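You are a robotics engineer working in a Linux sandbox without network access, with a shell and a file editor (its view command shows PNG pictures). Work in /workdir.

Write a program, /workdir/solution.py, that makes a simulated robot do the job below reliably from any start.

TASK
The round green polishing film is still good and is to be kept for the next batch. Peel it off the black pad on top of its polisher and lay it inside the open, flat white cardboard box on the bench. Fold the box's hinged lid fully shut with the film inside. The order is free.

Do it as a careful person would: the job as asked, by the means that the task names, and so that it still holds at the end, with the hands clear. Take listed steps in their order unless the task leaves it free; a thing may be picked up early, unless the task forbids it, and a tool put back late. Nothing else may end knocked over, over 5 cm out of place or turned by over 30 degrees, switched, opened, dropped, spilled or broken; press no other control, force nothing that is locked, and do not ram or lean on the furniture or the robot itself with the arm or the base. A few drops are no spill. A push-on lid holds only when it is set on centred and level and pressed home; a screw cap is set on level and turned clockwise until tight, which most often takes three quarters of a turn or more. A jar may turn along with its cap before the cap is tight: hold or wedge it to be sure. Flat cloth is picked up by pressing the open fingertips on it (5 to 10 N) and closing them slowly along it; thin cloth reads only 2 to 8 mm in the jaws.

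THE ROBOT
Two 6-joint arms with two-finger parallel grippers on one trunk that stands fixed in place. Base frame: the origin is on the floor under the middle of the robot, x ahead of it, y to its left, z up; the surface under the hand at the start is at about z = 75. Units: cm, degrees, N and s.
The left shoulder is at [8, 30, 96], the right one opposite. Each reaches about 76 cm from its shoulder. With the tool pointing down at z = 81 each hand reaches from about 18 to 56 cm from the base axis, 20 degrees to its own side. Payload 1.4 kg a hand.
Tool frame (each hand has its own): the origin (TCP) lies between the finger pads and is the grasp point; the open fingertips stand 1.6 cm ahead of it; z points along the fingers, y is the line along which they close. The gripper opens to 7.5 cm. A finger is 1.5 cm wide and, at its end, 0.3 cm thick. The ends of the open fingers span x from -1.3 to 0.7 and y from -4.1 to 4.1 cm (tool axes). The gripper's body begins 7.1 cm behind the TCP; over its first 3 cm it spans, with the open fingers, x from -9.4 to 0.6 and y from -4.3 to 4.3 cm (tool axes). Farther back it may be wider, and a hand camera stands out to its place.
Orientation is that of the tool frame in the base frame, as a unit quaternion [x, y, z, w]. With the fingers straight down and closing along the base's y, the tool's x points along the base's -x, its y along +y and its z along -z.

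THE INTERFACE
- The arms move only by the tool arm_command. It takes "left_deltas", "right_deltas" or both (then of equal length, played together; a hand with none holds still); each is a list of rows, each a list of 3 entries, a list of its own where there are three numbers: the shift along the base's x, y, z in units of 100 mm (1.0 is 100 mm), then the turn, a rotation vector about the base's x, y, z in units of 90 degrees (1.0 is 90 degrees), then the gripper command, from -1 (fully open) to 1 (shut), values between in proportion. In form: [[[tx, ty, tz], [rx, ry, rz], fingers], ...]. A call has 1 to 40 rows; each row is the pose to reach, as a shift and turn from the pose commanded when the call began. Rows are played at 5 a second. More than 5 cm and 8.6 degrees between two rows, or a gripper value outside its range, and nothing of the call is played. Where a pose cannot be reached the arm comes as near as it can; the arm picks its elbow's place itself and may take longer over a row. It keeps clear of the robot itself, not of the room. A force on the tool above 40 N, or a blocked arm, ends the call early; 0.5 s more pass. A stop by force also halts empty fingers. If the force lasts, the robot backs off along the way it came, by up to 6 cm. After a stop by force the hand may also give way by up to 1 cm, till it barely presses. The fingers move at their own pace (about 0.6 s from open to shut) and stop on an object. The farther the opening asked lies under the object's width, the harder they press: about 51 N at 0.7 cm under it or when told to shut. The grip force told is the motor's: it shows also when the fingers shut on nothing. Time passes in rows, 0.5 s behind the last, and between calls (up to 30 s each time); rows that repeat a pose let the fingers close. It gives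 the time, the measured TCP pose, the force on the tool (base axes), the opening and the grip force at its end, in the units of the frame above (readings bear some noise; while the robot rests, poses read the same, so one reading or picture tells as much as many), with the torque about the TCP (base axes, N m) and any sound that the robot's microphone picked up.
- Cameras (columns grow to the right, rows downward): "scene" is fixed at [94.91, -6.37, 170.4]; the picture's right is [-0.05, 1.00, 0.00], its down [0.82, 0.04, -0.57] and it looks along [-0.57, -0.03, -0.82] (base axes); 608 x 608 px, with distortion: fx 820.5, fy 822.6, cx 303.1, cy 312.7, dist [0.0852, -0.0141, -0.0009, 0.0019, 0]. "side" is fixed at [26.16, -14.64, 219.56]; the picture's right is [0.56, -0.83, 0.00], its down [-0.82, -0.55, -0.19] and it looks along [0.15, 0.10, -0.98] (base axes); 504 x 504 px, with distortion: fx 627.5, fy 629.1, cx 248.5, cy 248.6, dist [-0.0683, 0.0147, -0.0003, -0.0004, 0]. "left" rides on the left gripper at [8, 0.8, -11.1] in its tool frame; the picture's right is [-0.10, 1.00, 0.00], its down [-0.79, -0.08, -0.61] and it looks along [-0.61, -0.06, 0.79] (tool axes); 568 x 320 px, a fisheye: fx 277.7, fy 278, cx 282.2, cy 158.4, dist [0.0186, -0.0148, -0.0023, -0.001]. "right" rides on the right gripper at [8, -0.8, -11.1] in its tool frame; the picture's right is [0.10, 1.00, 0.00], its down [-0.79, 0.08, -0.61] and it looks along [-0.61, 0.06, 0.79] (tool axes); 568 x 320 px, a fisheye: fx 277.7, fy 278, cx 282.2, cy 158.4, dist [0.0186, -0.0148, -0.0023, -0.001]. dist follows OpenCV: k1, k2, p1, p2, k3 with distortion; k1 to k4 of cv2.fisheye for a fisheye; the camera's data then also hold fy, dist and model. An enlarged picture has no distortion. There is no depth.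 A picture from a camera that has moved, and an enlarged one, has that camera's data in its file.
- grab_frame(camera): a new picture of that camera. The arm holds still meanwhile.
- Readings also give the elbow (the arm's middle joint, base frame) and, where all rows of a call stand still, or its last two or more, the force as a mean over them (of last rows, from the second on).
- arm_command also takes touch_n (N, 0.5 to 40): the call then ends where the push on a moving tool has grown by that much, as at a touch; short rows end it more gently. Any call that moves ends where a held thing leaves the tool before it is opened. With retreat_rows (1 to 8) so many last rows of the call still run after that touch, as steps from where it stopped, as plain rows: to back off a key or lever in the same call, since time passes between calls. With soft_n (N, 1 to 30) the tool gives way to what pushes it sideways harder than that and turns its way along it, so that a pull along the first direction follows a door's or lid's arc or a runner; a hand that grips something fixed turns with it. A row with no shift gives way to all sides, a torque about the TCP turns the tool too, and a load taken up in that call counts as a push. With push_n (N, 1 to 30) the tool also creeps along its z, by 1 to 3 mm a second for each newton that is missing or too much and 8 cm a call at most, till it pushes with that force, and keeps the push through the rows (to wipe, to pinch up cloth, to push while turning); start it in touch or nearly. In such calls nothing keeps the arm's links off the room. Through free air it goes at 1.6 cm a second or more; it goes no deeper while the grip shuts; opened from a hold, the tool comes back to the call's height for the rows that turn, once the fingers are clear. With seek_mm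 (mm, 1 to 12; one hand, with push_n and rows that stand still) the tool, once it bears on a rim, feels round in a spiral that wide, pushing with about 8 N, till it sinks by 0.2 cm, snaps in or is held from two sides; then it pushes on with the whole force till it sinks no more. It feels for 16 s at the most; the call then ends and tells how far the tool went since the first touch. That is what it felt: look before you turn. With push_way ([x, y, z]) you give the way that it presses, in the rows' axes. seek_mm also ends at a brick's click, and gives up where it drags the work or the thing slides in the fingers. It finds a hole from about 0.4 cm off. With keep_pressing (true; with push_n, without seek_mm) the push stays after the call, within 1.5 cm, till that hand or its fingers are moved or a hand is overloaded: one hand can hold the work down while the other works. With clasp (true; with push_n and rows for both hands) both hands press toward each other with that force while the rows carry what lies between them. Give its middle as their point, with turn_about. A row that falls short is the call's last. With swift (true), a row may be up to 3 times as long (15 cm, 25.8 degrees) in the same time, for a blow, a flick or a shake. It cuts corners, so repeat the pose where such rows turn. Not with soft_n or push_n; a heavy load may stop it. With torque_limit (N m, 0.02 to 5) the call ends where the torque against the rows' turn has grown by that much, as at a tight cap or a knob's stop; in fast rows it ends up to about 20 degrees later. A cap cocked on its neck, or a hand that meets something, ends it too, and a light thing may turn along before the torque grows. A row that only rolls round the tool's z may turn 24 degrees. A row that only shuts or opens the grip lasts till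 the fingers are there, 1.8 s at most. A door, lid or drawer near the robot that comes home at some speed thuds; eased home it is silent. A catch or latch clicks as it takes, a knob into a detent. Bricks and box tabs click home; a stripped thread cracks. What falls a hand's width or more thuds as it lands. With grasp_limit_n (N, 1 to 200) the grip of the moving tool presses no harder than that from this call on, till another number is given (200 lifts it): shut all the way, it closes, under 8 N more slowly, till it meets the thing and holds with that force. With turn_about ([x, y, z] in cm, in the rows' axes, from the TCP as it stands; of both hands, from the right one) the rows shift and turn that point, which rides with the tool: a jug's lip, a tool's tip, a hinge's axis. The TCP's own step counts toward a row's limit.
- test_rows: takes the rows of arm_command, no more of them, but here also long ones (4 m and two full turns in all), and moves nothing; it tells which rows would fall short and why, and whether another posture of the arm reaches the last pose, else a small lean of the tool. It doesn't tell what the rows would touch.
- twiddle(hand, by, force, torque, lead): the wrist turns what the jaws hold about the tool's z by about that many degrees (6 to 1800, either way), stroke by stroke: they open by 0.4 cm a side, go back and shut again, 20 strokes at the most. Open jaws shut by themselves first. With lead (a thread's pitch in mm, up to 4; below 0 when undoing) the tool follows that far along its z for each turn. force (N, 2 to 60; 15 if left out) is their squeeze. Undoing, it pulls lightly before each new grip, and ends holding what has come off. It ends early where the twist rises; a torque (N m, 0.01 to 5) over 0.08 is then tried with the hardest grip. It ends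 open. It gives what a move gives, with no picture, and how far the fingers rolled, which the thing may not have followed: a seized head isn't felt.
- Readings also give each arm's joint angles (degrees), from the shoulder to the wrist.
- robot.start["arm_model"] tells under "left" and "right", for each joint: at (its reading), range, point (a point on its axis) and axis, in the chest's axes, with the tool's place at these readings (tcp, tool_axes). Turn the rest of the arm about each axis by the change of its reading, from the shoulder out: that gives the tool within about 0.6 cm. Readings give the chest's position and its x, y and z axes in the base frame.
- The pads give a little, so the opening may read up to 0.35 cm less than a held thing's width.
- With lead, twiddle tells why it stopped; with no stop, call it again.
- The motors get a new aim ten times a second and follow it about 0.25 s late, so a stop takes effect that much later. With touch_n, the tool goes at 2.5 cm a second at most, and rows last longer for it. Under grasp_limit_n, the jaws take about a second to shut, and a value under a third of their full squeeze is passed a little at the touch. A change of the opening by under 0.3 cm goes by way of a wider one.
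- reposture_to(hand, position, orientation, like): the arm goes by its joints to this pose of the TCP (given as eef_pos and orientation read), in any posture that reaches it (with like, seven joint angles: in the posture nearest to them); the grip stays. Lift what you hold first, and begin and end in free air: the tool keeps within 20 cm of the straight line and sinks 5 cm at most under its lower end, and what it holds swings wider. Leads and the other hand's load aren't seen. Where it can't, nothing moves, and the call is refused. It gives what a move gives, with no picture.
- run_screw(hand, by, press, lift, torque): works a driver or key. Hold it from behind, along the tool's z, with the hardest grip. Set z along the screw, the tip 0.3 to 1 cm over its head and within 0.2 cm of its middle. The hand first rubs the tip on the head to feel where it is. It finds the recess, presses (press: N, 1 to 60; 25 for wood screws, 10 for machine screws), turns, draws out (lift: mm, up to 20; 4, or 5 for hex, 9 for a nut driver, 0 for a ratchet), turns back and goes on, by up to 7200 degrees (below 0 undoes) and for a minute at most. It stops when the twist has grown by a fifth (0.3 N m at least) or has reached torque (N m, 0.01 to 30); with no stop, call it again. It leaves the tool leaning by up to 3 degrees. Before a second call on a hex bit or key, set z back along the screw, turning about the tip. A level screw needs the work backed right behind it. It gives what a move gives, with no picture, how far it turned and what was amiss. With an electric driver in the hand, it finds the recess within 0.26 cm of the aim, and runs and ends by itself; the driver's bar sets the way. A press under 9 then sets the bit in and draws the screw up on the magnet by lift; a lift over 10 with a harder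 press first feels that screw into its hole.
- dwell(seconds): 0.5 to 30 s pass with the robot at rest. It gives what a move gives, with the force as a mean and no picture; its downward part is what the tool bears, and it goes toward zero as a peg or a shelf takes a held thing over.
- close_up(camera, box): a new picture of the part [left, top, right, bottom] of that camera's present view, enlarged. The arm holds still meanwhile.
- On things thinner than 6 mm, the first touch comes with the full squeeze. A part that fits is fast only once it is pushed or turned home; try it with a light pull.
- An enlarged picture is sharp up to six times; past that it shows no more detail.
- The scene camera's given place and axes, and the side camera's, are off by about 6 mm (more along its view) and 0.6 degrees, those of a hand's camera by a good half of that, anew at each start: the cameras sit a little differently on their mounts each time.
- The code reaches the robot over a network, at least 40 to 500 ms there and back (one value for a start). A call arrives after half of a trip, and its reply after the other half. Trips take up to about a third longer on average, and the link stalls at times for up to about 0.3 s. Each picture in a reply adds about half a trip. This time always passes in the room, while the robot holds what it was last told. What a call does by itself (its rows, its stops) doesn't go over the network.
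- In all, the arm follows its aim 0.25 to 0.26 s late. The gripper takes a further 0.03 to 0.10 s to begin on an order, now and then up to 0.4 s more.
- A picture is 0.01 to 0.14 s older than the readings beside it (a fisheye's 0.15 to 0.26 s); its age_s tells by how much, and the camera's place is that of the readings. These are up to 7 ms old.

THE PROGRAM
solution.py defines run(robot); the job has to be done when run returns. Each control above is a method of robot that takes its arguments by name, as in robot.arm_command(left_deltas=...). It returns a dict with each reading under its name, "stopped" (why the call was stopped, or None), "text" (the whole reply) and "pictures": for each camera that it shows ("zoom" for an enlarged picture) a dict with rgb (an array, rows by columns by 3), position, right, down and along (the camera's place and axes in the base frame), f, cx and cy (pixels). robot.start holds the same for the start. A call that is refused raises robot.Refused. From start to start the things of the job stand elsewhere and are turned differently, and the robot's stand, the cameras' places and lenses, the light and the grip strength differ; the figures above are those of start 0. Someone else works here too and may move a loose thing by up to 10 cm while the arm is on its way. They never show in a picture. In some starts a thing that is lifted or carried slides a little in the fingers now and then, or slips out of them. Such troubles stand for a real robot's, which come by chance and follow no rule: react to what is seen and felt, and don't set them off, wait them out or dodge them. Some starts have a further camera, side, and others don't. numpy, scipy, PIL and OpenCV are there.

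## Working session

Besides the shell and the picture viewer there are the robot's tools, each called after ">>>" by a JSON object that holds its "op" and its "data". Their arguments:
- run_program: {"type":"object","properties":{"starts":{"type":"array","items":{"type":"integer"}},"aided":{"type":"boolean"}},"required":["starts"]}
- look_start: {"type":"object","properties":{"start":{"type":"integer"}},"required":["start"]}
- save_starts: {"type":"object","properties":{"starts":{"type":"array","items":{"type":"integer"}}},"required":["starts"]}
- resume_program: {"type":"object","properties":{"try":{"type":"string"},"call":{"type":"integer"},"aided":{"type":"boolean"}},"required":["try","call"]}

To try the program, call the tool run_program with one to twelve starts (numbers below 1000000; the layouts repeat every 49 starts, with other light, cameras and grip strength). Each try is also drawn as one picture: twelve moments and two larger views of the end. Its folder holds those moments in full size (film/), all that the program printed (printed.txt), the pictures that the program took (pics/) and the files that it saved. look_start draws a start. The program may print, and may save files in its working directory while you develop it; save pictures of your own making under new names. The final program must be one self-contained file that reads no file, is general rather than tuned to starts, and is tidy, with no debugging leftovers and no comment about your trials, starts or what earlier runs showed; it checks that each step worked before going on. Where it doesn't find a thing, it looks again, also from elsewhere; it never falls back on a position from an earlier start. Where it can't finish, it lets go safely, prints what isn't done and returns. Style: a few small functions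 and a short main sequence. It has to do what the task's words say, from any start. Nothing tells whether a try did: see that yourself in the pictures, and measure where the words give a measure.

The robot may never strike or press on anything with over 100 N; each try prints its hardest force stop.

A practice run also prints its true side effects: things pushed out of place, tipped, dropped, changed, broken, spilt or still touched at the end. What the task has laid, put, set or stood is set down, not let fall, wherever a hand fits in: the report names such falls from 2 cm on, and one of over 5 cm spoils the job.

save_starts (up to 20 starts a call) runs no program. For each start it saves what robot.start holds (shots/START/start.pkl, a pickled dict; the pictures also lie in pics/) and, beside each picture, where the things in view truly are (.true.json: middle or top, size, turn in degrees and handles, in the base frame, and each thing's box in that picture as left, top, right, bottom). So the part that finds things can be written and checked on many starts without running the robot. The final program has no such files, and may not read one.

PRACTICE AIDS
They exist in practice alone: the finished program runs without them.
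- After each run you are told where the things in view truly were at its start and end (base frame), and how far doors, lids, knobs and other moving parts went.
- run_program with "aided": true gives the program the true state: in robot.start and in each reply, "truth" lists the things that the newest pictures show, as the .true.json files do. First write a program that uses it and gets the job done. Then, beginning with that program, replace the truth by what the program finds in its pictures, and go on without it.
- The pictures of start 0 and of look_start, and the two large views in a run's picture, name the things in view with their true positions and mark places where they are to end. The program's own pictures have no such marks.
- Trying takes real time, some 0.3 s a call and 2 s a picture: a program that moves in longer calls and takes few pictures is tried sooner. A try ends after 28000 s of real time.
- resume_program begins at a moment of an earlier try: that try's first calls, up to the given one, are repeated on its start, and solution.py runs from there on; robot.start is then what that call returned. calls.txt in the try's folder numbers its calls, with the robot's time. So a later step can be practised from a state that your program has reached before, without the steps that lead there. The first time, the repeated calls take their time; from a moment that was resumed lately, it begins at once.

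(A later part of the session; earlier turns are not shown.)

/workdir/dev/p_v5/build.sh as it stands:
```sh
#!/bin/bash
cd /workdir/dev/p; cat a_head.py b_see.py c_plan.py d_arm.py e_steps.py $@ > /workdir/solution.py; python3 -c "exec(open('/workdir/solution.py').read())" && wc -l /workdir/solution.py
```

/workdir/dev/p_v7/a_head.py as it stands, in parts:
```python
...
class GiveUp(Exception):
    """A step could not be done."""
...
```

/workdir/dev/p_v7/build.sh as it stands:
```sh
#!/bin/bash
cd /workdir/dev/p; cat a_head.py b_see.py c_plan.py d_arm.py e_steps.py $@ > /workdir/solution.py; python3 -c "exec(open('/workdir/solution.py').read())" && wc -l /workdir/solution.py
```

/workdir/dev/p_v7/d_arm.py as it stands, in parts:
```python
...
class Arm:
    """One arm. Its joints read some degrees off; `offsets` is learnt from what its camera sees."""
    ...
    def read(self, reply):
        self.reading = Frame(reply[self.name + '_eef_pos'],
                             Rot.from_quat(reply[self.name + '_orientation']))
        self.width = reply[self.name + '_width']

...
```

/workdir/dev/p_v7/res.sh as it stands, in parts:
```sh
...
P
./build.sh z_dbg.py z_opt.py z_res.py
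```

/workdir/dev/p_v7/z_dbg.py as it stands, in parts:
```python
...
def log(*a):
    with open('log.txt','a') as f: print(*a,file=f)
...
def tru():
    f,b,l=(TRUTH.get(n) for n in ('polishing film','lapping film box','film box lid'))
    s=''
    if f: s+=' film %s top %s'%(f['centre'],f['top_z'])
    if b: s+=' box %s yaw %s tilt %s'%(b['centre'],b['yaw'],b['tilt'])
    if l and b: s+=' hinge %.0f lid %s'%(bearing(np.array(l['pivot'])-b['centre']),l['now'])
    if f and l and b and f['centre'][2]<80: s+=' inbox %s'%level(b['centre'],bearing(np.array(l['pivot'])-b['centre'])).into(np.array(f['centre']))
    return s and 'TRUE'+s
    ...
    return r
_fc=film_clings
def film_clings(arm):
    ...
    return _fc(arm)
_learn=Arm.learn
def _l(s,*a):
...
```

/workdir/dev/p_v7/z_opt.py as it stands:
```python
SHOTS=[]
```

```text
truly, at the start (base frame, cm): polishing film middle [76.9, 17.6, 101.9]; lapping film box middle [53.5, -1.3, 75.7], turned -167.0 degrees; film box lid middle [55.9, -12.1, 82.3], turned to 125.0 degrees (shut 0.0, open 125.0); bottle cap middle [52.8, 19.8, 90.2], turned -25.0 degrees; masking tape roll middle [47.4, 29.5, 76.0], turned -15.0 degrees; water bottle middle [52.8, 19.8, 82.8], turned -25.0 degrees; rubber polishing pad middle [60.2, 38.5, 81.5], turned -48.0 degrees; rubber polishing pad middle [60.5, 38.1, 81.5], turned -48.0 degrees; rubber polishing pad middle [60.9, 37.7, 81.5], turned -48.0 degrees; rubber polishing pad middle [61.3, 37.3, 81.5], turned -48.0 degrees; rubber polishing pad middle [61.7, 36.9, 81.5], turned -48.0 degrees; start key middle [34.8, 36.4, 87.0], slid to -0.0 (shut 0.0, open 0.1); mains switch middle [35.4, 33.1, 78.5], turned to 12.0 degrees (shut -12.0, open 12.0); clear plastic tub middle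 [63.6, 34.6, 78.7], turned -48.0 degrees; clear key middle [33.2, 38.0, 87.0], slid to -0.0 (shut 0.0, open 0.1); clear plastic bag middle [67.5, 30.6, 82.4]
truly, at the end (base frame, cm): polishing film middle [53.7, -1.5, 75.4]; lapping film box middle [53.5, -1.2, 75.7], turned -167.0 degrees; film box lid middle [53.5, -1.1, 76.5], turned to -0.0 degrees (shut 0.0, open 125.0); front right clamp lever middle [40.5, 36.9, 104.3], turned to 112.0 degrees (shut 0.0, open 115.0); front left clamp lever middle [28.3, 49.6, 104.3], turned to 115.0 degrees (shut 0.0, open 115.0); jog key middle [31.6, 39.6, 87.0], slid to -0.0 (shut 0.0, open 0.1); clear key middle [33.2, 38.0, 87.0], slid to -0.0 (shut 0.0, open 0.1); start key middle [34.8, 36.4, 87.0], slid to -0.0 (shut 0.0, open 0.1); polishing film middle [41.9, 51.7, 101.9]; rubber polishing pad middle [41.9, 51.7, 101.6], turned -45.0 degrees; platen middle [41.9, 51.7, 100.8], turned to 0.0 degrees (shut 0.0, open 360.0); mains switch middle [35.4, 33.1, 78.5], turned to 12.0 degrees (shut -12.0, open 12.0); short-tailed cable coil middle [17.7, 28.0, 76.1], turned -45.0 degrees; first fibre polisher middle [39.9, 49.2, 91.2], turned -45.0 degrees; clear key middle [68.0, 4.0, 87.0], slid to -0.0 (shut 0.0, open 0.1); jog key middle [66.5, 5.6, 87.0], slid to -0.0 (shut 0.0, open 0.1)
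truly, parts that move: film box lid turns from 0 (shut) to 125 (open) degrees: 125 at the start, -0 to 125 on the way, -0 at the end; start key slides from 0 (shut) to 1 (open) mm: -0 at the start, -0 to -0 on the way, -0 at the end; mains switch turns from -12 (shut) to 12 (open) degrees: 12 at the start, 12 to 12 on the way, 12 at the end; clear key slides from 0 (shut) to 1 (open) mm: -0 at the start, -0 to -0 on the way, -0 at the end; front right clamp lever turns from 0 (shut) to 115 (open) degrees: 112 at the start, 0 to 112 on the way, 112 at the end; front left clamp lever turns from 0 (shut) to 115 (open) degrees: 0 at the start, 0 to 115 on the way, 115 at the end; mode key slides from 0 (shut) to 1 (open) mm: -0 at the start, -0 to -0 on the way, -0 at the end; platen turns from 0 (shut) to 360 (open) degrees: 0 at the start, 0 to 0 on the way, 0 at the end
Done: the film lies in the box and the lid is shut.

start 4046: the program ran to its end; ended at 238 s after 110 calls; force stops 0; side effects: none; picture: runs/064_start4046/film.png
truly, at the start (base frame, cm): polishing film middle [71.8, 3.1, 101.9]; lapping film box middle [42.3, 12.4, 75.7], turned 4.0 degrees; film box lid middle [41.5, 23.4, 82.3], turned to 125.0 degrees (shut 0.0, open 125.0); waste water tub middle [51.0, -28.5, 80.0], turned -90.0 degrees; short-tailed cable coil middle [37.4, 52.3, 76.1], turned -90.0 degrees; bottle cap middle [56.3, 21.7, 90.2], turned -70.0 degrees; water bottle middle [56.3, 21.7, 82.8], turned -70.0 degrees; bottle cap middle [66.0, -40.5, 90.2], turned -70.0 degrees; water bottle middle [66.0, -40.5, 82.8], turned -70.0 degrees; start key middle [55.4, 46.2, 87.0], slid to -0.0 (shut 0.0, open 0.1); mains switch middle [53.9, -5.2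, 78.5], turned to 12.0 degrees (shut -12.0, open 12.0); clear key middle [55.4, 48.4, 87.0], slid to -0.0 (shut 0.0, open 0.1); masking tape roll middle [59.4, 32.3, 76.0], turned -60.0 degrees; jog key middle [55.4, 50.6, 87.0], slid to -0.0 (shut 0.0, open 0.1); start key middle [55.9, -2.5, 87.0], slid to -0.0 (shut 0.0, open 0.1); mode key middle [56.1, 8.7, 87.0], slid to -0.0 (shut 0.0, open 0.1)
truly, at the end (base frame, cm): polishing film middle [42.8, 12.0, 75.4]; lapping film box middle [42.5, 12.1, 75.7], turned 4.0 degrees; film box lid middle [42.5, 12.0, 76.5], turned to -0.0 degrees (shut 0.0, open 125.0); front left clamp lever middle [61.4, 13.6, 104.3], turned to 0.0 degrees (shut 0.0, open 115.0); bottle cap middle [56.3, 21.7, 90.2], turned -70.0 degrees; mode key middle [56.1, 8.7, 87.0], slid to -0.0 (shut 0.0, open 0.1); up key middle [56.0, 6.5, 87.0], slid to -0.0 (shut 0.0, open 0.1); water bottle middle [56.3, 21.7, 82.8], turned -70.0 degrees; down key middle [56.0, 4.2, 87.0], slid to -0.0 (shut 0.0, open 0.1); jog key middle [56.0, 2.0, 87.0], slid to -0.0 (shut 0.0, open 0.1); front right clamp lever middle [59.7, 42.4, 104.3], turned to 112.0 degrees (shut 0.0, open 115.0); clear key middle [55.9, -0.3, 87.0], slid to -0.0 (shut 0.0, open 0.1); start key middle [55.9, -2.5, 87.0], slid to -0.0 (shut 0.0, open 0.1); rubber polishing pad middle [71.8, 3.1, 101.6], turned -90.0 degrees; platen middle [71.8, 3.1, 100.8], turned to -0.0 degrees (shut 0.0, open 360.0); front right clamp lever middle [61.9, -7.9, 104.3], turned to 0.0 degrees (shut 0.0, open 115.0)
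truly, parts that move: film box lid turns from 0 (shut) to 125 (open) degrees: 125 at the start, -0 to 125 on the way, -0 at the end; start key slides from 0 (shut) to 1 (open) mm: -0 at the start, -0 to -0 on the way, -0 at the end; mains switch turns from -12 (shut) to 12 (open) degrees: 12 at the start, 12 to 12 on the way, 12 at the end; clear key slides from 0 (shut) to 1 (open) mm: -0 at the start, -0 to -0 on the way, -0 at the end; jog key slides from 0 (shut) to 1 (open) mm: -0 at the start, -0 to -0 on the way, -0 at the end; mode key slides from 0 (shut) to 1 (open) mm: -0 at the start, -0 to -0 on the way, -0 at the end; front right clamp lever turns from 0 (shut) to 115 (open) degrees: 112 at the start, 0 to 112 on the way, 112 at the end; down key slides from 0 (shut) to 1 (open) mm: -0 at the start, -0 to -0 on the way, -0 at the end
Done: the film lies in the box and the lid is shut.
```

```bash
cd /workdir/runs/064_start4026; cat printed.txt; ls pics | grep png | tr '\n' ' '; ls film | tr '\n' ' '; tail -5 calls.txt; cp /workdir/solution.py /workdir/dev/solution_v7_clean.py
```

```text
Not done: the film is not in the box and the lid is not shut (the film could not be pinched).
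000_left.png 000_right.png 000_scene.png 000_side.png 009_side.png 010_right.png 013_right.png 015_right.png 018_right.png 019_right.png 020_zoom.png 024_right.png 026_zoom.png 027_right.png 029_right.png 030_zoom.png 043_right.png 047_right.png 048_zoom.png 060_right.png 063_right.png 073_right.png 077_right.png 078_zoom.png 089_right.png 093_right.png 094_zoom.png 097_right.png 098_zoom.png 109_right.png 110_zoom.png 114_right.png 115_zoom.png 128_right.png 129_zoom.png 132_right.png 133_zoom.png 144_right.png 145_zoom.png 148_right.png 149_zoom.png 00_0s.png 01_24s.png 02_37s.png 03_57s.png 04_77s.png 05_96s.png 06_108s.png 07_131s.png 08_158s.png 09_189s.png 10_212s.png 11_236s.png 129 227.7 s arm_command
130 230.1 s arm_command
131 232.8 s arm_command
132 234.4 s arm_command
133 236.0 s arm_command
```

View /workdir/runs/064_start4026/film.png

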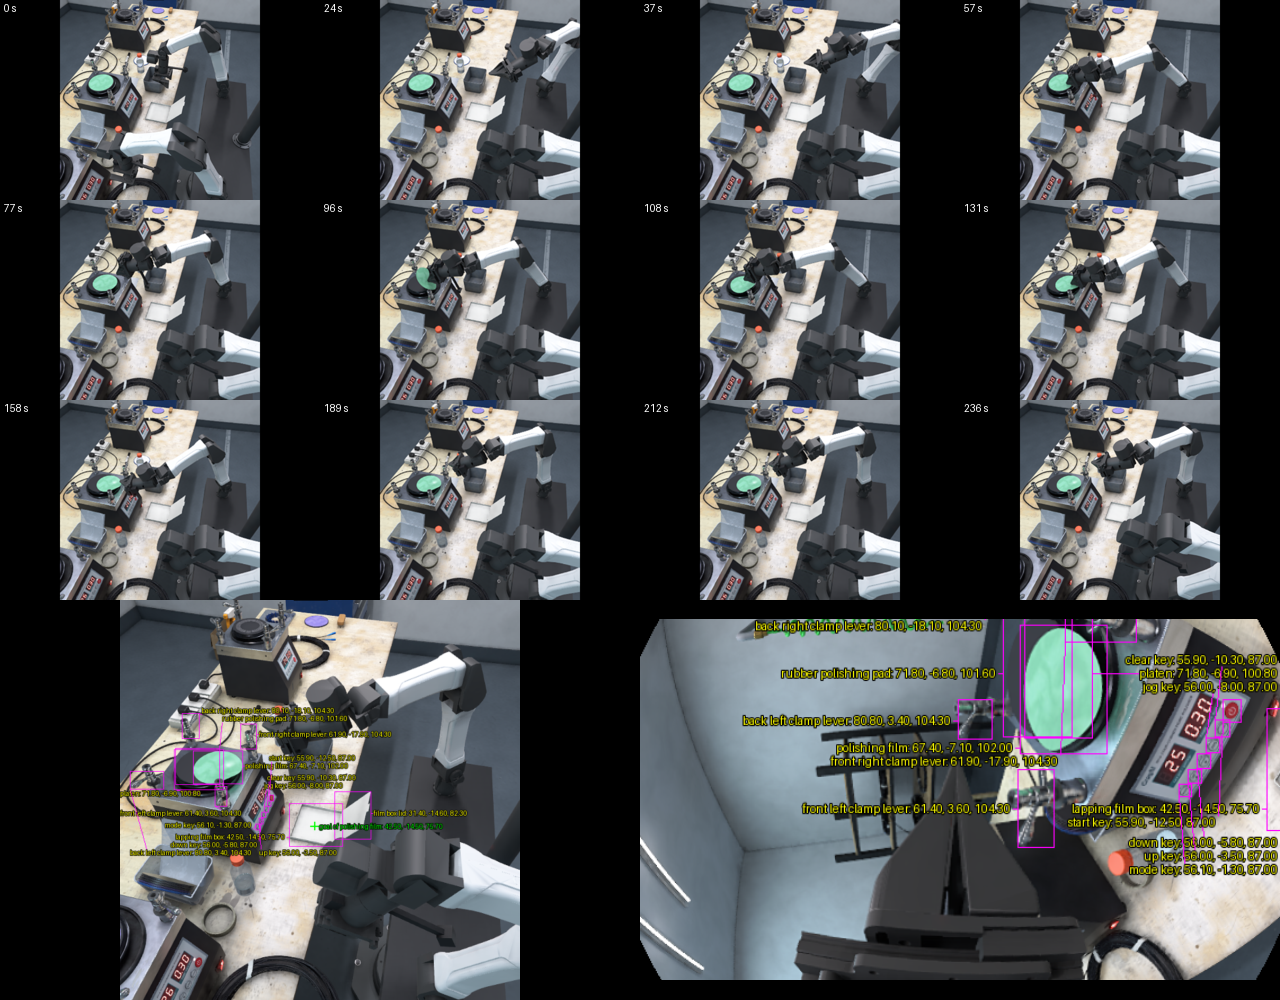

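```bash
cd /workdir/runs/064_start4026/pics; python3 -c "
from PIL import Image; import numpy as np
fs='043_right 048_zoom 060_right 063_right 073_right 078_zoom 089_right 094_zoom 098_zoom 115_zoom 133_zoom 149_zoom'.split()
def fit(f):
    im=Image.open(f+'.png').convert('RGB'); im.thumbnail((400,330)); c=Image.new('RGB',(400,330)); c.paste(im); return np.array(c)
a=[fit(f) for f in fs]
Image.fromarray(np.vstack([np.hstack(a[k:k+4]) for k in range(0,len(a),4)])).save('/workdir/dev/m.png')"
```

```text
(no output)
```

View /workdir/dev/m.png

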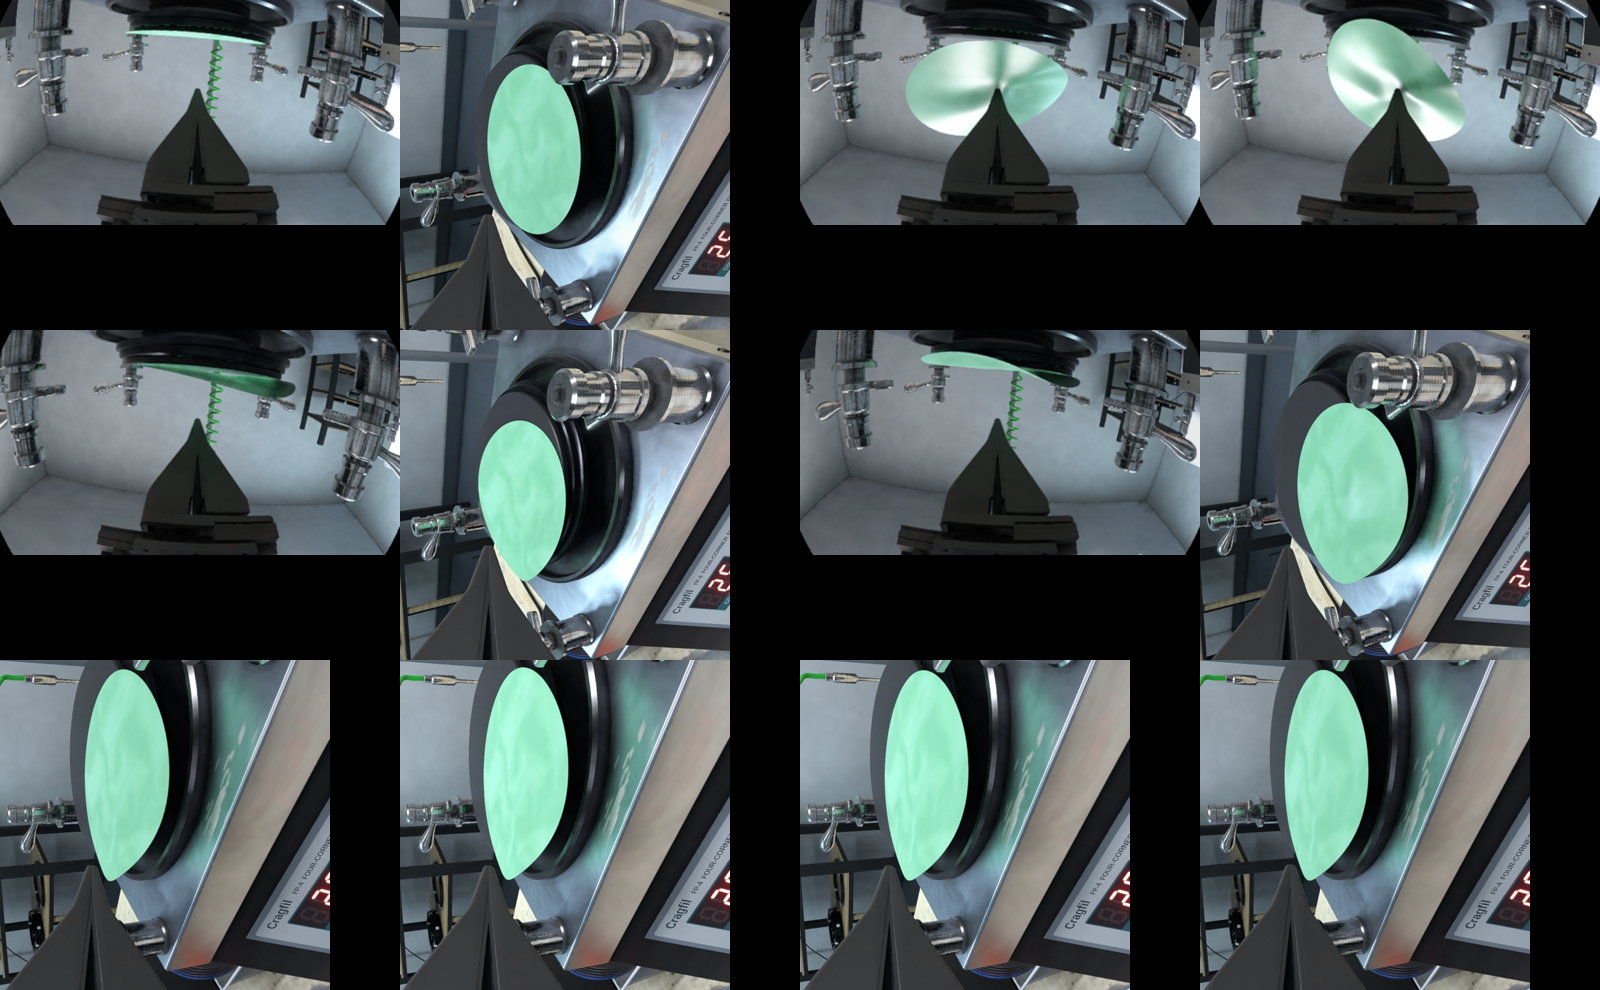

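```bash
cd /workdir/runs; grep -E "slide_film|sight_film|choose" 048_start2024/log.txt | cut -c1-190 | head -30; cat /workdir/dev/p/t_stroke.py; ls 064_start4018/pics | grep png | tr '\n' ' '
```

```text
   #20 sight_film -> <[ 72.12  -1.   102.13] yaw 1.3 tilt [-0.4  2.6]> 
   #24 sight_film -> <[ 72.14  -1.38 102.24] yaw -0.5 tilt [ 0. -0.]> 
   choose pen 1.30 reach 3.2 clear 3.3 heading -1 tilt 77 q [ 37.  56.  48. 114.  37.  10.]
#25 slide_film:671 r t 58.2 cmd [ 60.45  -1.28 111.27] lag [-0.15 -0.25 -0.06] dR [-0.6  0.7  0.3] w 0.03 F [-3.7 -3.2 -0.8] cl 6.9 el 48
#26 slide_film:672 r t 61.2 cmd [ 67.44  -1.45 104.77] lag [-0.29  0.01  0.53] dR [ 0.5 -0.3 -0.1] w 0.03 F [-7.9 -4.4 -1.3] cl 3.3 el 35
#27 slide_film:673 r t 62.9 cmd [ 67.44  -1.45 103.57] lag [-0.17  0.09  1.  ] dR [ 0.7 -0.4 -0.1] w 0.03 F [-0.1  0.5  1.1] cl 3.3 el 36
#28 slide_film:674+ r t 64.2 cmd [ 67.44  -1.45 103.26] lag [-0.16  0.11  1.08] dR [ 0.8 -0.5  0. ] w 0.03 F [0.2 0.6 2.6] cl 3.3 el 39
#29 slide_film:674+ r t 65.2 cmd [ 67.44  -1.45 103.04] lag [-0.15  0.13  1.05] dR [ 0.7 -0.4 -0.1] w 0.03 F [1.  1.2 2.1] cl 3.2 el 40
#30 slide_film:674+ r t 66.2 cmd [ 67.44  -1.45 102.79] lag [-0.17  0.1   0.9 ] dR [ 0.6 -0.4  0. ] w 0.03 F [5.  3.5 3. ] cl 3.2 el 40
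#31 slide_film:674+ r t 67.5 cmd [ 67.44  -1.45 102.39] lag [-0.14  0.13  1.12] dR [ 0.8 -0.6 -0.1] w 0.03 F [0.1 0.6 1.5] cl 3.2 el 41
#32 slide_film:674+ r t 68.5 cmd [ 67.44  -1.45 102.21] lag [-0.12  0.14  1.27] dR [ 0.8 -0.6 -0.1] w 0.03 F [0.  0.6 3.2] cl 3.2 el 42
#33 slide_film:675+ r t 71.5 cmd [ 64.75  -1.69 102.21] lag [0.71 0.07 1.32] dR [ 1.8 -2.5  0.1] w 0.03 F [6.4 3.4 1.7] cl 3.3 el 43
#34 slide_film:675+ r t 73.2 cmd [ 63.91  -1.61 102.21] lag [ 0.77 -0.03  1.33] dR [ 1.5 -2.3 -0.2] w 0.03 F [6.6 3.2 2.3] cl 3.3 el 55
#35 slide_film:676 r t 75.8 cmd [ 64.62  -1.55 106.27] lag [-0.04 -0.23  0.5 ] dR [ 0.4 -0.6 -0. ] w 0.03 F [-6.5 -3.9 -2. ] cl 3.7 el 46
#36 slide_film:677 r t 78.1 cmd [ 60.45  -1.28 111.27] lag [ 0.28  0.13 -0.53] dR [-0.1  0.3  0.5] w 0.03 F [1.6 0.4 0. ] cl 4.7 el 46
   #39 sight_film -> None 
   #42 sight_film -> None 
   #45 sight_film -> None 
from t_peel import *
from multiprocessing import Pool
O={}
for f in ('a_head','b_see','c_plan','d_arm','e_steps'): exec(open('../p_v4/'+f+'.py').read(),O)
L=pickle.load(open('../layouts.pkl','rb'))
class A: offsets=np.zeros(6)
def room(a,poses,pad,op=0): return '%.1f/%.1f'%(min(spare_reach(joints(a.side,p)) for p in poses),clearance(np.vstack([p.out(hand_points(op)) for p in poses]),obstacles(pad)))
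def sim(a,pad,goal,film):
    s=''
    for n in range(12):
        if np.linalg.norm((goal-film.p)[:2])<1.5:
            try: return s+'P '+room(a,plan_pinch(a,pad,film),pad,2.2),n
            except GiveUp: return s+'NOPINCH',99
        try: P=choose(a,stroke_options(pad,film,goal),obstacles(pad))
        except GiveUp: return s+'NOROOM',99
        d=P[3].p-P[2].p; l=np.linalg.norm(d); tip=P[2].out([.7,0,1.6]); s+='%.1f@%.1f t%.0f(%s) '%(l,np.linalg.norm(tip-pad.p),np.degrees(np.arccos(-P[2].R.apply(UP)[2])),room(a,P,pad)); film=film.shifted(d*.88)
    return s+'ENDLESS',99
def one(i):
    l=L[i]; a=A(); a.side=1 if l['film'][1]>0 else -1; pad=level(l['film'],l['yaw']); goal=choose_gap(a,pad)
    old=O['plan_stroke'](a,O['level'](l['film'],l['yaw'])); od=old[3].p-old[2].p
    out='%2d d%+.0f old %.1f | %s'%(i,(bearing(goal-pad.p)-bearing(od)+180)%360-180,np.linalg.norm(od),sim(a,pad,goal,pad)[0])
    N=[sim(a,pad,goal,pad.shifted(r*way(bearing(goal-pad.p)+az)))[1] for r in (3,5.5) for az in (0,60,120,180,240,300)]
    return out+' '+''.join('X' if n==99 else str(min(n,9)) for n in N)
if __name__=='__main__':
    for r in Pool(2).imap(one,eval(sys.argv[1])): print(r,flush=True)
000_left.png 000_right.png 000_scene.png 000_side.png 009_side.png 010_right.png 013_right.png 015_right.png 018_right.png 019_right.png 020_zoom.png 025_right.png 026_zoom.png 027_right.png 029_right.png 030_zoom.png 043_right.png 047_right.png 048_zoom.png 060_right.png 063_right.png 074_right.png 084_right.png 097_right.png 098_zoom.png 109_right.png 112_right.png 113_zoom.png 117_right.png 118_zoom.png 132_right.png 133_right.png 134_zoom.png 139_right.png 140_zoom.png 145_right.png 146_zoom.png 149_right.png 150_zoom.png 155_right.png 156_zoom.png 162_right.png 164_zoom.png 169_left.png 171_left.png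 173_left.png 176_left.png 177_zoom.png 188_left.png 189_zoom.png 
```

```bash
cd /workdir/runs/064_start4018/pics; python3 -c "
from PIL import Image; import numpy as np
fs='043_right 048_zoom 060_right 063_right 074_right 084_right 098_zoom 109_right 113_zoom 118_zoom 150_zoom 156_zoom'.split()
def fit(f):
    im=Image.open(f+'.png').convert('RGB'); im.thumbnail((360,280)); c=Image.new('RGB',(360,280)); c.paste(im); return np.array(c)
a=[fit(f) for f in fs]
Image.fromarray(np.vstack([np.hstack(a[k:k+4]) for k in range(0,len(a),4)])).save('/workdir/dev/m.png')"
```

```text
(no output)
```

View /workdir/dev/m.png

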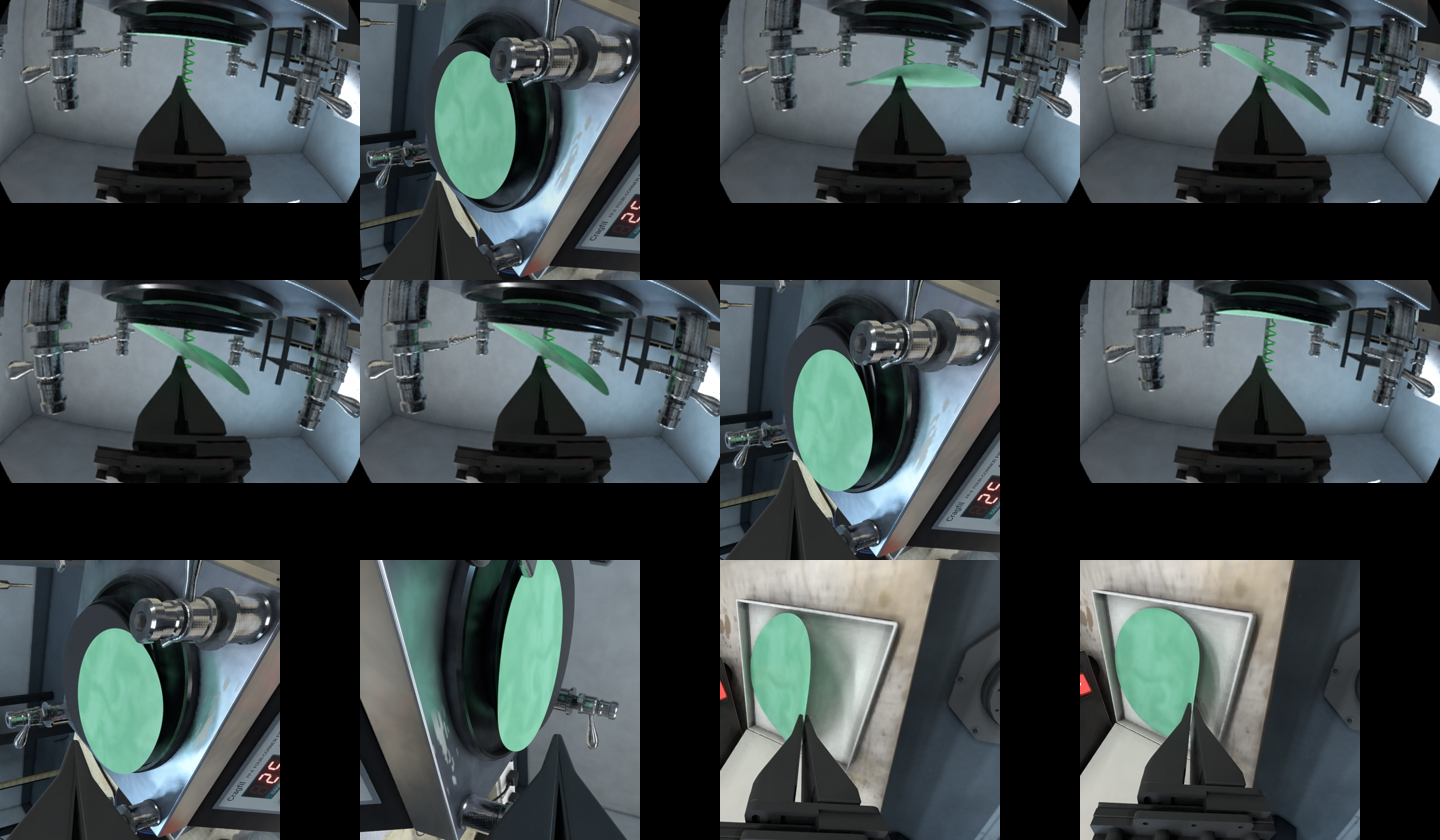

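```bash
cd /workdir/dev/p; cat > t_strokes_all.py <<'E'
import glob,re,numpy as np
def vec(s): return np.array([float(x) for x in s.split()])
rows=[]
for f in sorted(glob.glob('/workdir/runs/0*/log.txt')):
    run=f.split('/')[3]
    if run[:3] not in ('032','038','040','047','048','063','062'): continue
    L=open(f).read().split('\n'); film=None; cur=None
    for l in L:
        m=re.search(r'sight_film -> <\[([^\]]*)\]',l)
        if 'sight_film ->' in l:
            p=vec(m.group(1)) if m else None
            if cur and cur['mv']:
                cur['after']=p; rows.append(cur)
            cur=None
            film=p if p is not None else film
        m=re.search(r'choose pen.*reach (\S+) clear (\S+) heading (\S+) tilt (\S+)',l)
        if m: cur=dict(run=run,film=film,tilt=float(m.group(4)),head=float(m.group(3)),mv=[])
        m=re.search(r'slide_film:(\d+)(\+?) (\w) t \S+ cmd \[([^\]]*)\] lag \[([^\]]*)\] dR \[([^\]]*)\] w \S+ F \[([^\]]*)\] cl \S+ el (\S+)',l)
        if m and cur: cur['mv'].append((int(m.group(1)),m.group(2),m.group(3),vec(m.group(4)),vec(m.group(5)),vec(m.group(6)),vec(m.group(7)),float(m.group(8))))
out=[]
for r in rows:
    mv=r['mv']; 
    if len(mv)<5: continue
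    drag=[i for i in range(3,len(mv)) if np.linalg.norm((mv[i][3]-mv[i-1][3])[:2])>0.1 and abs(mv[i][3][2]-mv[i-1][3][2])<.05]
    if not drag: continue
    a,b=mv[drag[0]-1],mv[drag[-1]]
    tip=np.linalg.norm(((b[3]+b[4])-(a[3]+a[4]))[:2])
    moved=np.nan if r['after'] is None else np.linalg.norm((r['after']-r['film'])[:2])
    out.append((moved/tip,'%s %s x%.0f y%.0f tilt %.0f el %.0f air %.2f nom %.2f lag0 %.2f lag1 %.2f dz %.2f dRy %.1f->%.1f xlag %.2f tip %.1f moved %.1f'%(r['run'],a[2],r['film'][0],r['film'][1],r['tilt'],a[7],mv[1][4][2],mv[2][3][2]-.3-a[3][2],a[4][2],b[4][2],(b[3]+b[4]-a[3]-a[4])[2],a[5][1],b[5][1],np.linalg.norm(b[4][:2]),tip,moved)))
out.sort(key=lambda x:-1 if np.isnan(x[0]) else x[0])
print(len(out))
for k,s in out[:34]: print('%.2f'%k,s)
print('...')
for k,s in out[34::6]: print('%.2f'%k,s)
E
python3 t_strokes_all.py
```

```text
48
nan 048_start2024 r x72 y-1 tilt 77 el 42 air 0.53 nom 1.06 lag0 1.27 lag1 1.33 dz 0.06 dRy -0.6->-2.3 xlag 0.77 tip 2.7 moved nan
0.60 063_start3032 l x72 y3 tilt 72 el 43 air 0.37 nom 1.03 lag0 1.24 lag1 1.23 dz -0.01 dRy -1.5->-2.4 xlag 0.76 tip 1.9 moved 1.1
0.61 063_start3032 l x71 y3 tilt 72 el 42 air 0.52 nom 0.98 lag0 1.21 lag1 1.17 dz -0.04 dRy -1.3->-2.2 xlag 0.83 tip 2.0 moved 1.2
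0.69 063_start3032 l x70 y3 tilt 72 el 43 air 0.12 nom 1.05 lag0 1.27 lag1 1.23 dz -0.04 dRy -1.6->-2.2 xlag 0.83 tip 2.2 moved 1.5
0.72 063_start3004 r x72 y-2 tilt 77 el 43 air 0.32 nom 0.68 lag0 1.26 lag1 1.22 dz -0.04 dRy -1.0->-2.1 xlag 0.71 tip 2.9 moved 2.1
0.73 048_start2033 l x76 y18 tilt 72 el 39 air 0.28 nom 1.46 lag0 1.25 lag1 1.20 dz -0.05 dRy -2.3->-2.5 xlag 0.95 tip 2.0 moved 1.4
0.75 048_start2033 l x77 y17 tilt 72 el 38 air 0.25 nom 1.41 lag0 1.19 lag1 1.20 dz 0.01 dRy -1.9->-2.5 xlag 0.96 tip 1.9 moved 1.4
0.75 048_start2050 l x72 y3 tilt 72 el 41 air 0.51 nom 1.32 lag0 1.27 lag1 1.24 dz -0.03 dRy -1.8->-2.6 xlag 0.84 tip 3.2 moved 2.4
0.77 047_start171 l x74 y15 tilt 72 el 42 air 0.24 nom 1.14 lag0 1.25 lag1 1.23 dz -0.02 dRy -1.6->-2.4 xlag 1.02 tip 1.9 moved 1.5
0.77 048_start2013 r x73 y-7 tilt 72 el 46 air 0.29 nom 1.19 lag0 1.20 lag1 1.20 dz 0.00 dRy -1.5->-2.5 xlag 0.88 tip 3.1 moved 2.4
0.80 047_start212 l x76 y29 tilt 82 el 39 air 0.24 nom 1.16 lag0 1.29 lag1 1.03 dz -0.26 dRy -1.4->-2.8 xlag 1.24 tip 2.4 moved 1.9
0.80 062_start2025 l x77 y25 tilt 77 el 42 air 0.38 nom 1.53 lag0 1.31 lag1 1.28 dz -0.03 dRy -2.2->-2.7 xlag 0.82 tip 3.1 moved 2.5
0.81 048_start2055 l x77 y31 tilt 82 el 44 air 0.07 nom 1.16 lag0 1.28 lag1 1.20 dz -0.08 dRy -1.8->-2.6 xlag 0.79 tip 1.9 moved 1.6
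0.81 048_start2033 l x75 y19 tilt 72 el 40 air 0.21 nom 1.49 lag0 1.26 lag1 1.25 dz -0.01 dRy -2.2->-2.8 xlag 1.03 tip 1.7 moved 1.4
0.81 047_start171 l x73 y16 tilt 72 el 43 air 0.23 nom 1.12 lag0 1.22 lag1 1.23 dz 0.01 dRy -1.9->-2.4 xlag 1.09 tip 1.6 moved 1.3
0.81 048_start2017 r x70 y-6 tilt 72 el 42 air 0.20 nom 0.69 lag0 1.28 lag1 1.17 dz -0.11 dRy -1.3->-2.4 xlag 0.91 tip 2.6 moved 2.1
0.81 048_start2017 r x72 y-6 tilt 72 el 40 air 0.19 nom 0.57 lag0 1.17 lag1 1.02 dz -0.15 dRy -1.2->-2.3 xlag 0.86 tip 2.9 moved 2.4
0.82 062_start2028 r x72 y-29 tilt 82 el 46 air 0.28 nom 1.02 lag0 1.16 lag1 1.19 dz 0.03 dRy -1.0->-2.5 xlag 0.79 tip 2.2 moved 1.8
0.82 047_start171 l x73 y18 tilt 72 el 43 air 0.30 nom 1.15 lag0 1.25 lag1 1.24 dz -0.01 dRy -1.6->-2.4 xlag 1.05 tip 1.7 moved 1.4
0.83 048_start2025 l x77 y25 tilt 77 el 42 air 0.22 nom 1.49 lag0 1.27 lag1 1.25 dz -0.02 dRy -2.1->-2.6 xlag 1.00 tip 3.0 moved 2.5
0.83 048_start2025 l x74 y26 tilt 77 el 47 air 0.27 nom 1.54 lag0 1.30 lag1 1.29 dz -0.01 dRy -1.4->-2.7 xlag 1.00 tip 1.8 moved 1.5
0.84 047_start171 l x75 y12 tilt 72 el 38 air 0.38 nom 1.13 lag0 1.29 lag1 1.16 dz -0.13 dRy -2.1->-2.6 xlag 1.15 tip 3.7 moved 3.1
0.84 048_start2050 l x69 y4 tilt 72 el 43 air 0.47 nom 1.29 lag0 1.19 lag1 1.23 dz 0.04 dRy -1.8->-2.6 xlag 0.90 tip 2.5 moved 2.1
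0.84 063_start3028 r x72 y-7 tilt 72 el 39 air 0.42 nom 0.58 lag0 1.28 lag1 1.08 dz -0.20 dRy -1.0->-2.3 xlag 0.93 tip 4.3 moved 3.6
0.87 063_start3044 r x72 y-8 tilt 72 el 42 air 0.31 nom 0.83 lag0 1.27 lag1 1.24 dz -0.03 dRy -1.2->-2.4 xlag 0.72 tip 4.4 moved 3.8
0.87 048_start2044 r x67 y-12 tilt 66 el 60 air 0.05 nom 1.01 lag0 1.23 lag1 1.21 dz -0.02 dRy -1.2->-2.6 xlag 0.93 tip 4.3 moved 3.7
0.87 063_start3000 r x72 y-8 tilt 72 el 43 air 0.35 nom 0.64 lag0 1.17 lag1 1.01 dz -0.16 dRy -1.2->-2.1 xlag 0.70 tip 4.4 moved 3.8
0.87 048_start2013 r x71 y-8 tilt 72 el 46 air 0.26 nom 1.22 lag0 1.23 lag1 1.19 dz -0.04 dRy -0.9->-2.1 xlag 0.79 tip 2.5 moved 2.2
0.88 063_start3040 r x72 y-7 tilt 72 el 44 air 0.42 nom 1.37 lag0 1.25 lag1 1.26 dz 0.01 dRy -1.2->-2.5 xlag 0.85 tip 4.3 moved 3.8
0.89 048_start2055 l x76 y32 tilt 82 el 43 air 0.34 nom 1.19 lag0 1.27 lag1 1.28 dz 0.01 dRy -1.4->-2.7 xlag 0.94 tip 2.9 moved 2.6
0.89 048_start2028 r x74 y-28 tilt 82 el 44 air 0.32 nom 1.11 lag0 1.29 lag1 1.25 dz -0.04 dRy -1.1->-2.6 xlag 0.92 tip 2.9 moved 2.6
0.90 063_start3020 r x72 y-7 tilt 72 el 45 air 0.38 nom 1.17 lag0 1.30 lag1 1.24 dz -0.06 dRy -1.3->-2.6 xlag 0.91 tip 4.3 moved 3.9
0.91 048_start2038 r x68 y-3 tilt 72 el 51 air 0.04 nom 0.92 lag0 1.22 lag1 1.15 dz -0.07 dRy -0.9->-2.2 xlag 0.86 tip 4.0 moved 3.6
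0.91 063_start3012 l x66 y4 tilt 66 el 48 air 0.41 nom 1.33 lag0 1.28 lag1 1.29 dz 0.01 dRy -1.6->-2.6 xlag 0.95 tip 4.5 moved 4.1
...
0.91 063_start3008 r x72 y-29 tilt 82 el 46 air 0.13 nom 0.70 lag0 1.28 lag1 1.22 dz -0.06 dRy -1.8->-2.9 xlag 0.79 tip 2.0 moved 1.8
0.93 048_start2021 r x72 y-6 tilt 72 el 41 air 0.48 nom 0.89 lag0 1.27 lag1 1.21 dz -0.06 dRy -1.8->-2.5 xlag 0.81 tip 4.5 moved 4.2
0.99 063_start3016 l x67 y3 tilt 72 el 54 air 0.16 nom 0.86 lag0 1.32 lag1 1.21 dz -0.11 dRy -1.4->-2.5 xlag 0.86 tip 4.2 moved 4.2
```

```bash
cd /workdir/dev/p; python3 - <<'E'
d=open('z_dbg.py').read()
a=d.index('_fc=film_clings'); b=d.index('_learn=Arm.learn')
d=d[:a]+'''_bo=ndimage.binary_opening
def _bo2(*a):
    r=_bo(*a); log('   cling score %.3f'%r.mean(),tru()); return r
ndimage.binary_opening=_bo2
'''+d[b:]
open('z_dbg.py','w').write(d)
open('x_stop.py','w').write('''SHOTS=[]
def lay_film(arm,pad,held):
    print('pinched'); arm.opening=1e-3; raise GiveUp('end of experiment')
''')
E
./build.sh z_dbg.py z_opt.py x_stop.py
```

```text
1033 /workdir/solution.py
```

>>> {"op": "run_program", "data": {"starts": [4018,4026], "aided": true}}

```text
start 4018: the program ran to its end; ended at 125 s after 64 calls; force stops 0; side effects: film green is still touched; picture: runs/065_start4018/film.png
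truly, at the start (base frame, cm): polishing film middle [71.8, -6.9, 101.9]; lapping film box middle [44.7, -15.1, 75.7], turned -11.0 degrees; film box lid middle [46.7, -4.2, 82.3], turned to 125.0 degrees (shut 0.0, open 125.0); waste water tub middle [51.0, -38.5, 80.0], turned -90.0 degrees; start key middle [55.4, 36.2, 87.0], slid to -0.0 (shut 0.0, open 0.1); mains switch middle [53.4, 33.4, 78.5], turned to 12.0 degrees (shut -12.0, open 12.0); clear key middle [55.4, 38.4, 87.0], slid to -0.0 (shut 0.0, open 0.1); short-tailed cable coil middle [37.4, 42.3, 76.1], turned -90.0 degrees; jog key middle [55.4, 40.6, 87.0], slid to -0.0 (shut 0.0, open 0.1); up key middle [55.4, 45.1, 87.0], slid to -0.0 (shut 0.0, open 0.1); mains switch middle [53.9, -15.2, 78.5], turned to 12.0 degrees (shut -12.0, open 12.0); mode key middle [55.4, 47.4, 87.0], slid to -0.0 (shut 0.0, open 0.1); start key middle [55.9, -12.5, 87.0], slid to -0.0 (shut 0.0, open 0.1); bottle cap middle [56.3, 11.7, 90.2], turned -70.0 degrees; masking tape roll middle [59.4, 22.3, 76.0], turned -60.0 degrees; front right clamp lever middle [59.7, 32.4, 104.3], turned to 112.0 degrees (shut 0.0, open 115.0)
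truly, at the end (base frame, cm): polishing film middle [60.0, -8.5, 114.1]; lapping film box middle [44.7, -15.1, 75.7], turned -11.0 degrees; film box lid middle [46.7, -4.2, 82.3], turned to 125.0 degrees (shut 0.0, open 125.0); front right clamp lever middle [61.9, -17.9, 104.3], turned to 0.0 degrees (shut 0.0, open 115.0); front left clamp lever middle [61.4, 3.6, 104.3], turned to 0.0 degrees (shut 0.0, open 115.0); rubber polishing pad middle [71.8, -6.9, 101.6], turned -90.0 degrees; platen middle [71.8, -6.9, 100.8], turned to -0.0 degrees (shut 0.0, open 360.0); platen crank middle [71.1, -7.2, 100.0], turned to 0.0 degrees (shut 0.0, open 360.0); back right clamp lever middle [80.1, -18.1, 104.3], turned to 0.0 degrees (shut 0.0, open 115.0); clear key middle [55.9, -10.3, 87.0], slid to -0.0 (shut 0.0, open 0.1); jog key middle [56.0, -8.0, 87.0], slid to -0.0 (shut 0.0, open 0.1); start key middle [55.9, -12.5, 87.0], slid to -0.0 (shut 0.0, open 0.1); down key middle [56.0, -5.8, 87.0], slid to -0.0 (shut 0.0, open 0.1); up key middle [56.0, -3.5, 87.0], slid to -0.0 (shut 0.0, open 0.1); mode key middle [56.1, -1.3, 87.0], slid to -0.0 (shut 0.0, open 0.1); back left clamp lever middle [80.8, 3.4, 104.3], turned to 0.0 degrees (shut 0.0, open 115.0)
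truly, parts that move: film box lid turns from 0 (shut) to 125 (open) degrees: 125 at the start, 125 to 125 on the way, 125 at the end; start key slides from 0 (shut) to 1 (open) mm: -0 at the start, -0 to -0 on the way, -0 at the end; mains switch turns from -12 (shut) to 12 (open) degrees: 12 at the start, 12 to 12 on the way, 12 at the end; clear key slides from 0 (shut) to 1 (open) mm: -0 at the start, -0 to -0 on the way, -0 at the end; jog key slides from 0 (shut) to 1 (open) mm: -0 at the start, -0 to -0 on the way, -0 at the end; up key slides from 0 (shut) to 1 (open) mm: -0 at the start, -0 to -0 on the way, -0 at the end; mains switch turns from -12 (shut) to 12 (open) degrees: 12 at the start, 12 to 12 on the way, 12 at the end; mode key slides from 0 (shut) to 1 (open) mm: -0 at the start, -0 to -0 on the way, -0 at the end
pinched
Not done: the film is not in the box and the lid is not shut (end of experiment).

start 4026: the program ran to its end; ended at 122 s after 66 calls; force stops 0; side effects: film green is still touched; picture: runs/065_start4026/film.png
truly, at the start (base frame, cm): polishing film middle [71.8, -6.9, 101.9]; lapping film box middle [42.5, -14.5, 75.7], turned 90.0 degrees; film box lid middle [31.4, -14.6, 82.3], turned to 125.0 degrees (shut 0.0, open 125.0); start key middle [55.4, 36.2, 87.0], slid to -0.0 (shut 0.0, open 0.1); mains switch middle [53.4, 33.4, 78.5], turned to 12.0 degrees (shut -12.0, open 12.0); waste water tub middle [51.0, -38.5, 80.0], turned -90.0 degrees; short-tailed cable coil middle [37.4, 42.3, 76.1], turned -90.0 degrees; clear key middle [55.4, 38.4, 87.0], slid to -0.0 (shut 0.0, open 0.1); jog key middle [55.4, 40.6, 87.0], slid to -0.0 (shut 0.0, open 0.1); down key middle [55.4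, 42.9, 87.0], slid to -0.0 (shut 0.0, open 0.1); up key middle [55.4, 45.1, 87.0], slid to -0.0 (shut 0.0, open 0.1); mains switch middle [53.9, -15.2, 78.5], turned to 12.0 degrees (shut -12.0, open 12.0); mode key middle [55.4, 47.4, 87.0], slid to -0.0 (shut 0.0, open 0.1); start key middle [55.9, -12.5, 87.0], slid to -0.0 (shut 0.0, open 0.1); masking tape roll middle [59.4, 22.3, 76.0], turned -60.0 degrees; bottle cap middle [56.3, 11.7, 90.2], turned -70.0 degrees
truly, at the end (base frame, cm): polishing film middle [57.9, -7.4, 113.6]; lapping film box middle [42.5, -14.5, 75.7], turned 90.0 degrees; film box lid middle [31.4, -14.6, 82.3], turned to 125.0 degrees (shut 0.0, open 125.0); front right clamp lever middle [61.9, -17.9, 104.3], turned to 0.0 degrees (shut 0.0, open 115.0); front left clamp lever middle [61.4, 3.6, 104.3], turned to 0.0 degrees (shut 0.0, open 115.0); rubber polishing pad middle [71.8, -6.9, 101.6], turned -90.0 degrees; platen middle [71.8, -6.9, 100.8], turned to -0.0 degrees (shut 0.0, open 360.0); platen crank middle [71.1, -7.2, 100.0], turned to 0.0 degrees (shut 0.0, open 360.0); jog key middle [56.0, -8.0, 87.0], slid to -0.0 (shut 0.0, open 0.1); down key middle [56.0, -5.8, 87.0], slid to -0.0 (shut 0.0, open 0.1); clear key middle [55.9, -10.3, 87.0], slid to -0.0 (shut 0.0, open 0.1); up key middle [56.0, -3.5, 87.0], slid to -0.0 (shut 0.0, open 0.1); start key middle [55.9, -12.5, 87.0], slid to -0.0 (shut 0.0, open 0.1); mode key middle [56.1, -1.3, 87.0], slid to -0.0 (shut 0.0, open 0.1); back right clamp lever middle [80.1, -18.1, 104.3], turned to 0.0 degrees (shut 0.0, open 115.0); back left clamp lever middle [80.8, 3.4, 104.3], turned to 0.0 degrees (shut 0.0, open 115.0)
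truly, parts that move: film box lid turns from 0 (shut) to 125 (open) degrees: 125 at the start, 125 to 125 on the way, 125 at the end; start key slides from 0 (shut) to 1 (open) mm: -0 at the start, -0 to -0 on the way, -0 at the end; mains switch turns from -12 (shut) to 12 (open) degrees: 12 at the start, 12 to 12 on the way, 12 at the end; clear key slides from 0 (shut) to 1 (open) mm: -0 at the start, -0 to -0 on the way, -0 at the end; jog key slides from 0 (shut) to 1 (open) mm: -0 at the start, -0 to -0 on the way, -0 at the end; down key slides from 0 (shut) to 1 (open) mm: -0 at the start, -0 to -0 on the way, -0 at the end; up key slides from 0 (shut) to 1 (open) mm: -0 at the start, -0 to -0 on the way, -0 at the end; mains switch turns from -12 (shut) to 12 (open) degrees: 12 at the start, 12 to 12 on the way, 12 at the end
pinched
Not done: the film is not in the box and the lid is not shut (end of experiment).
```

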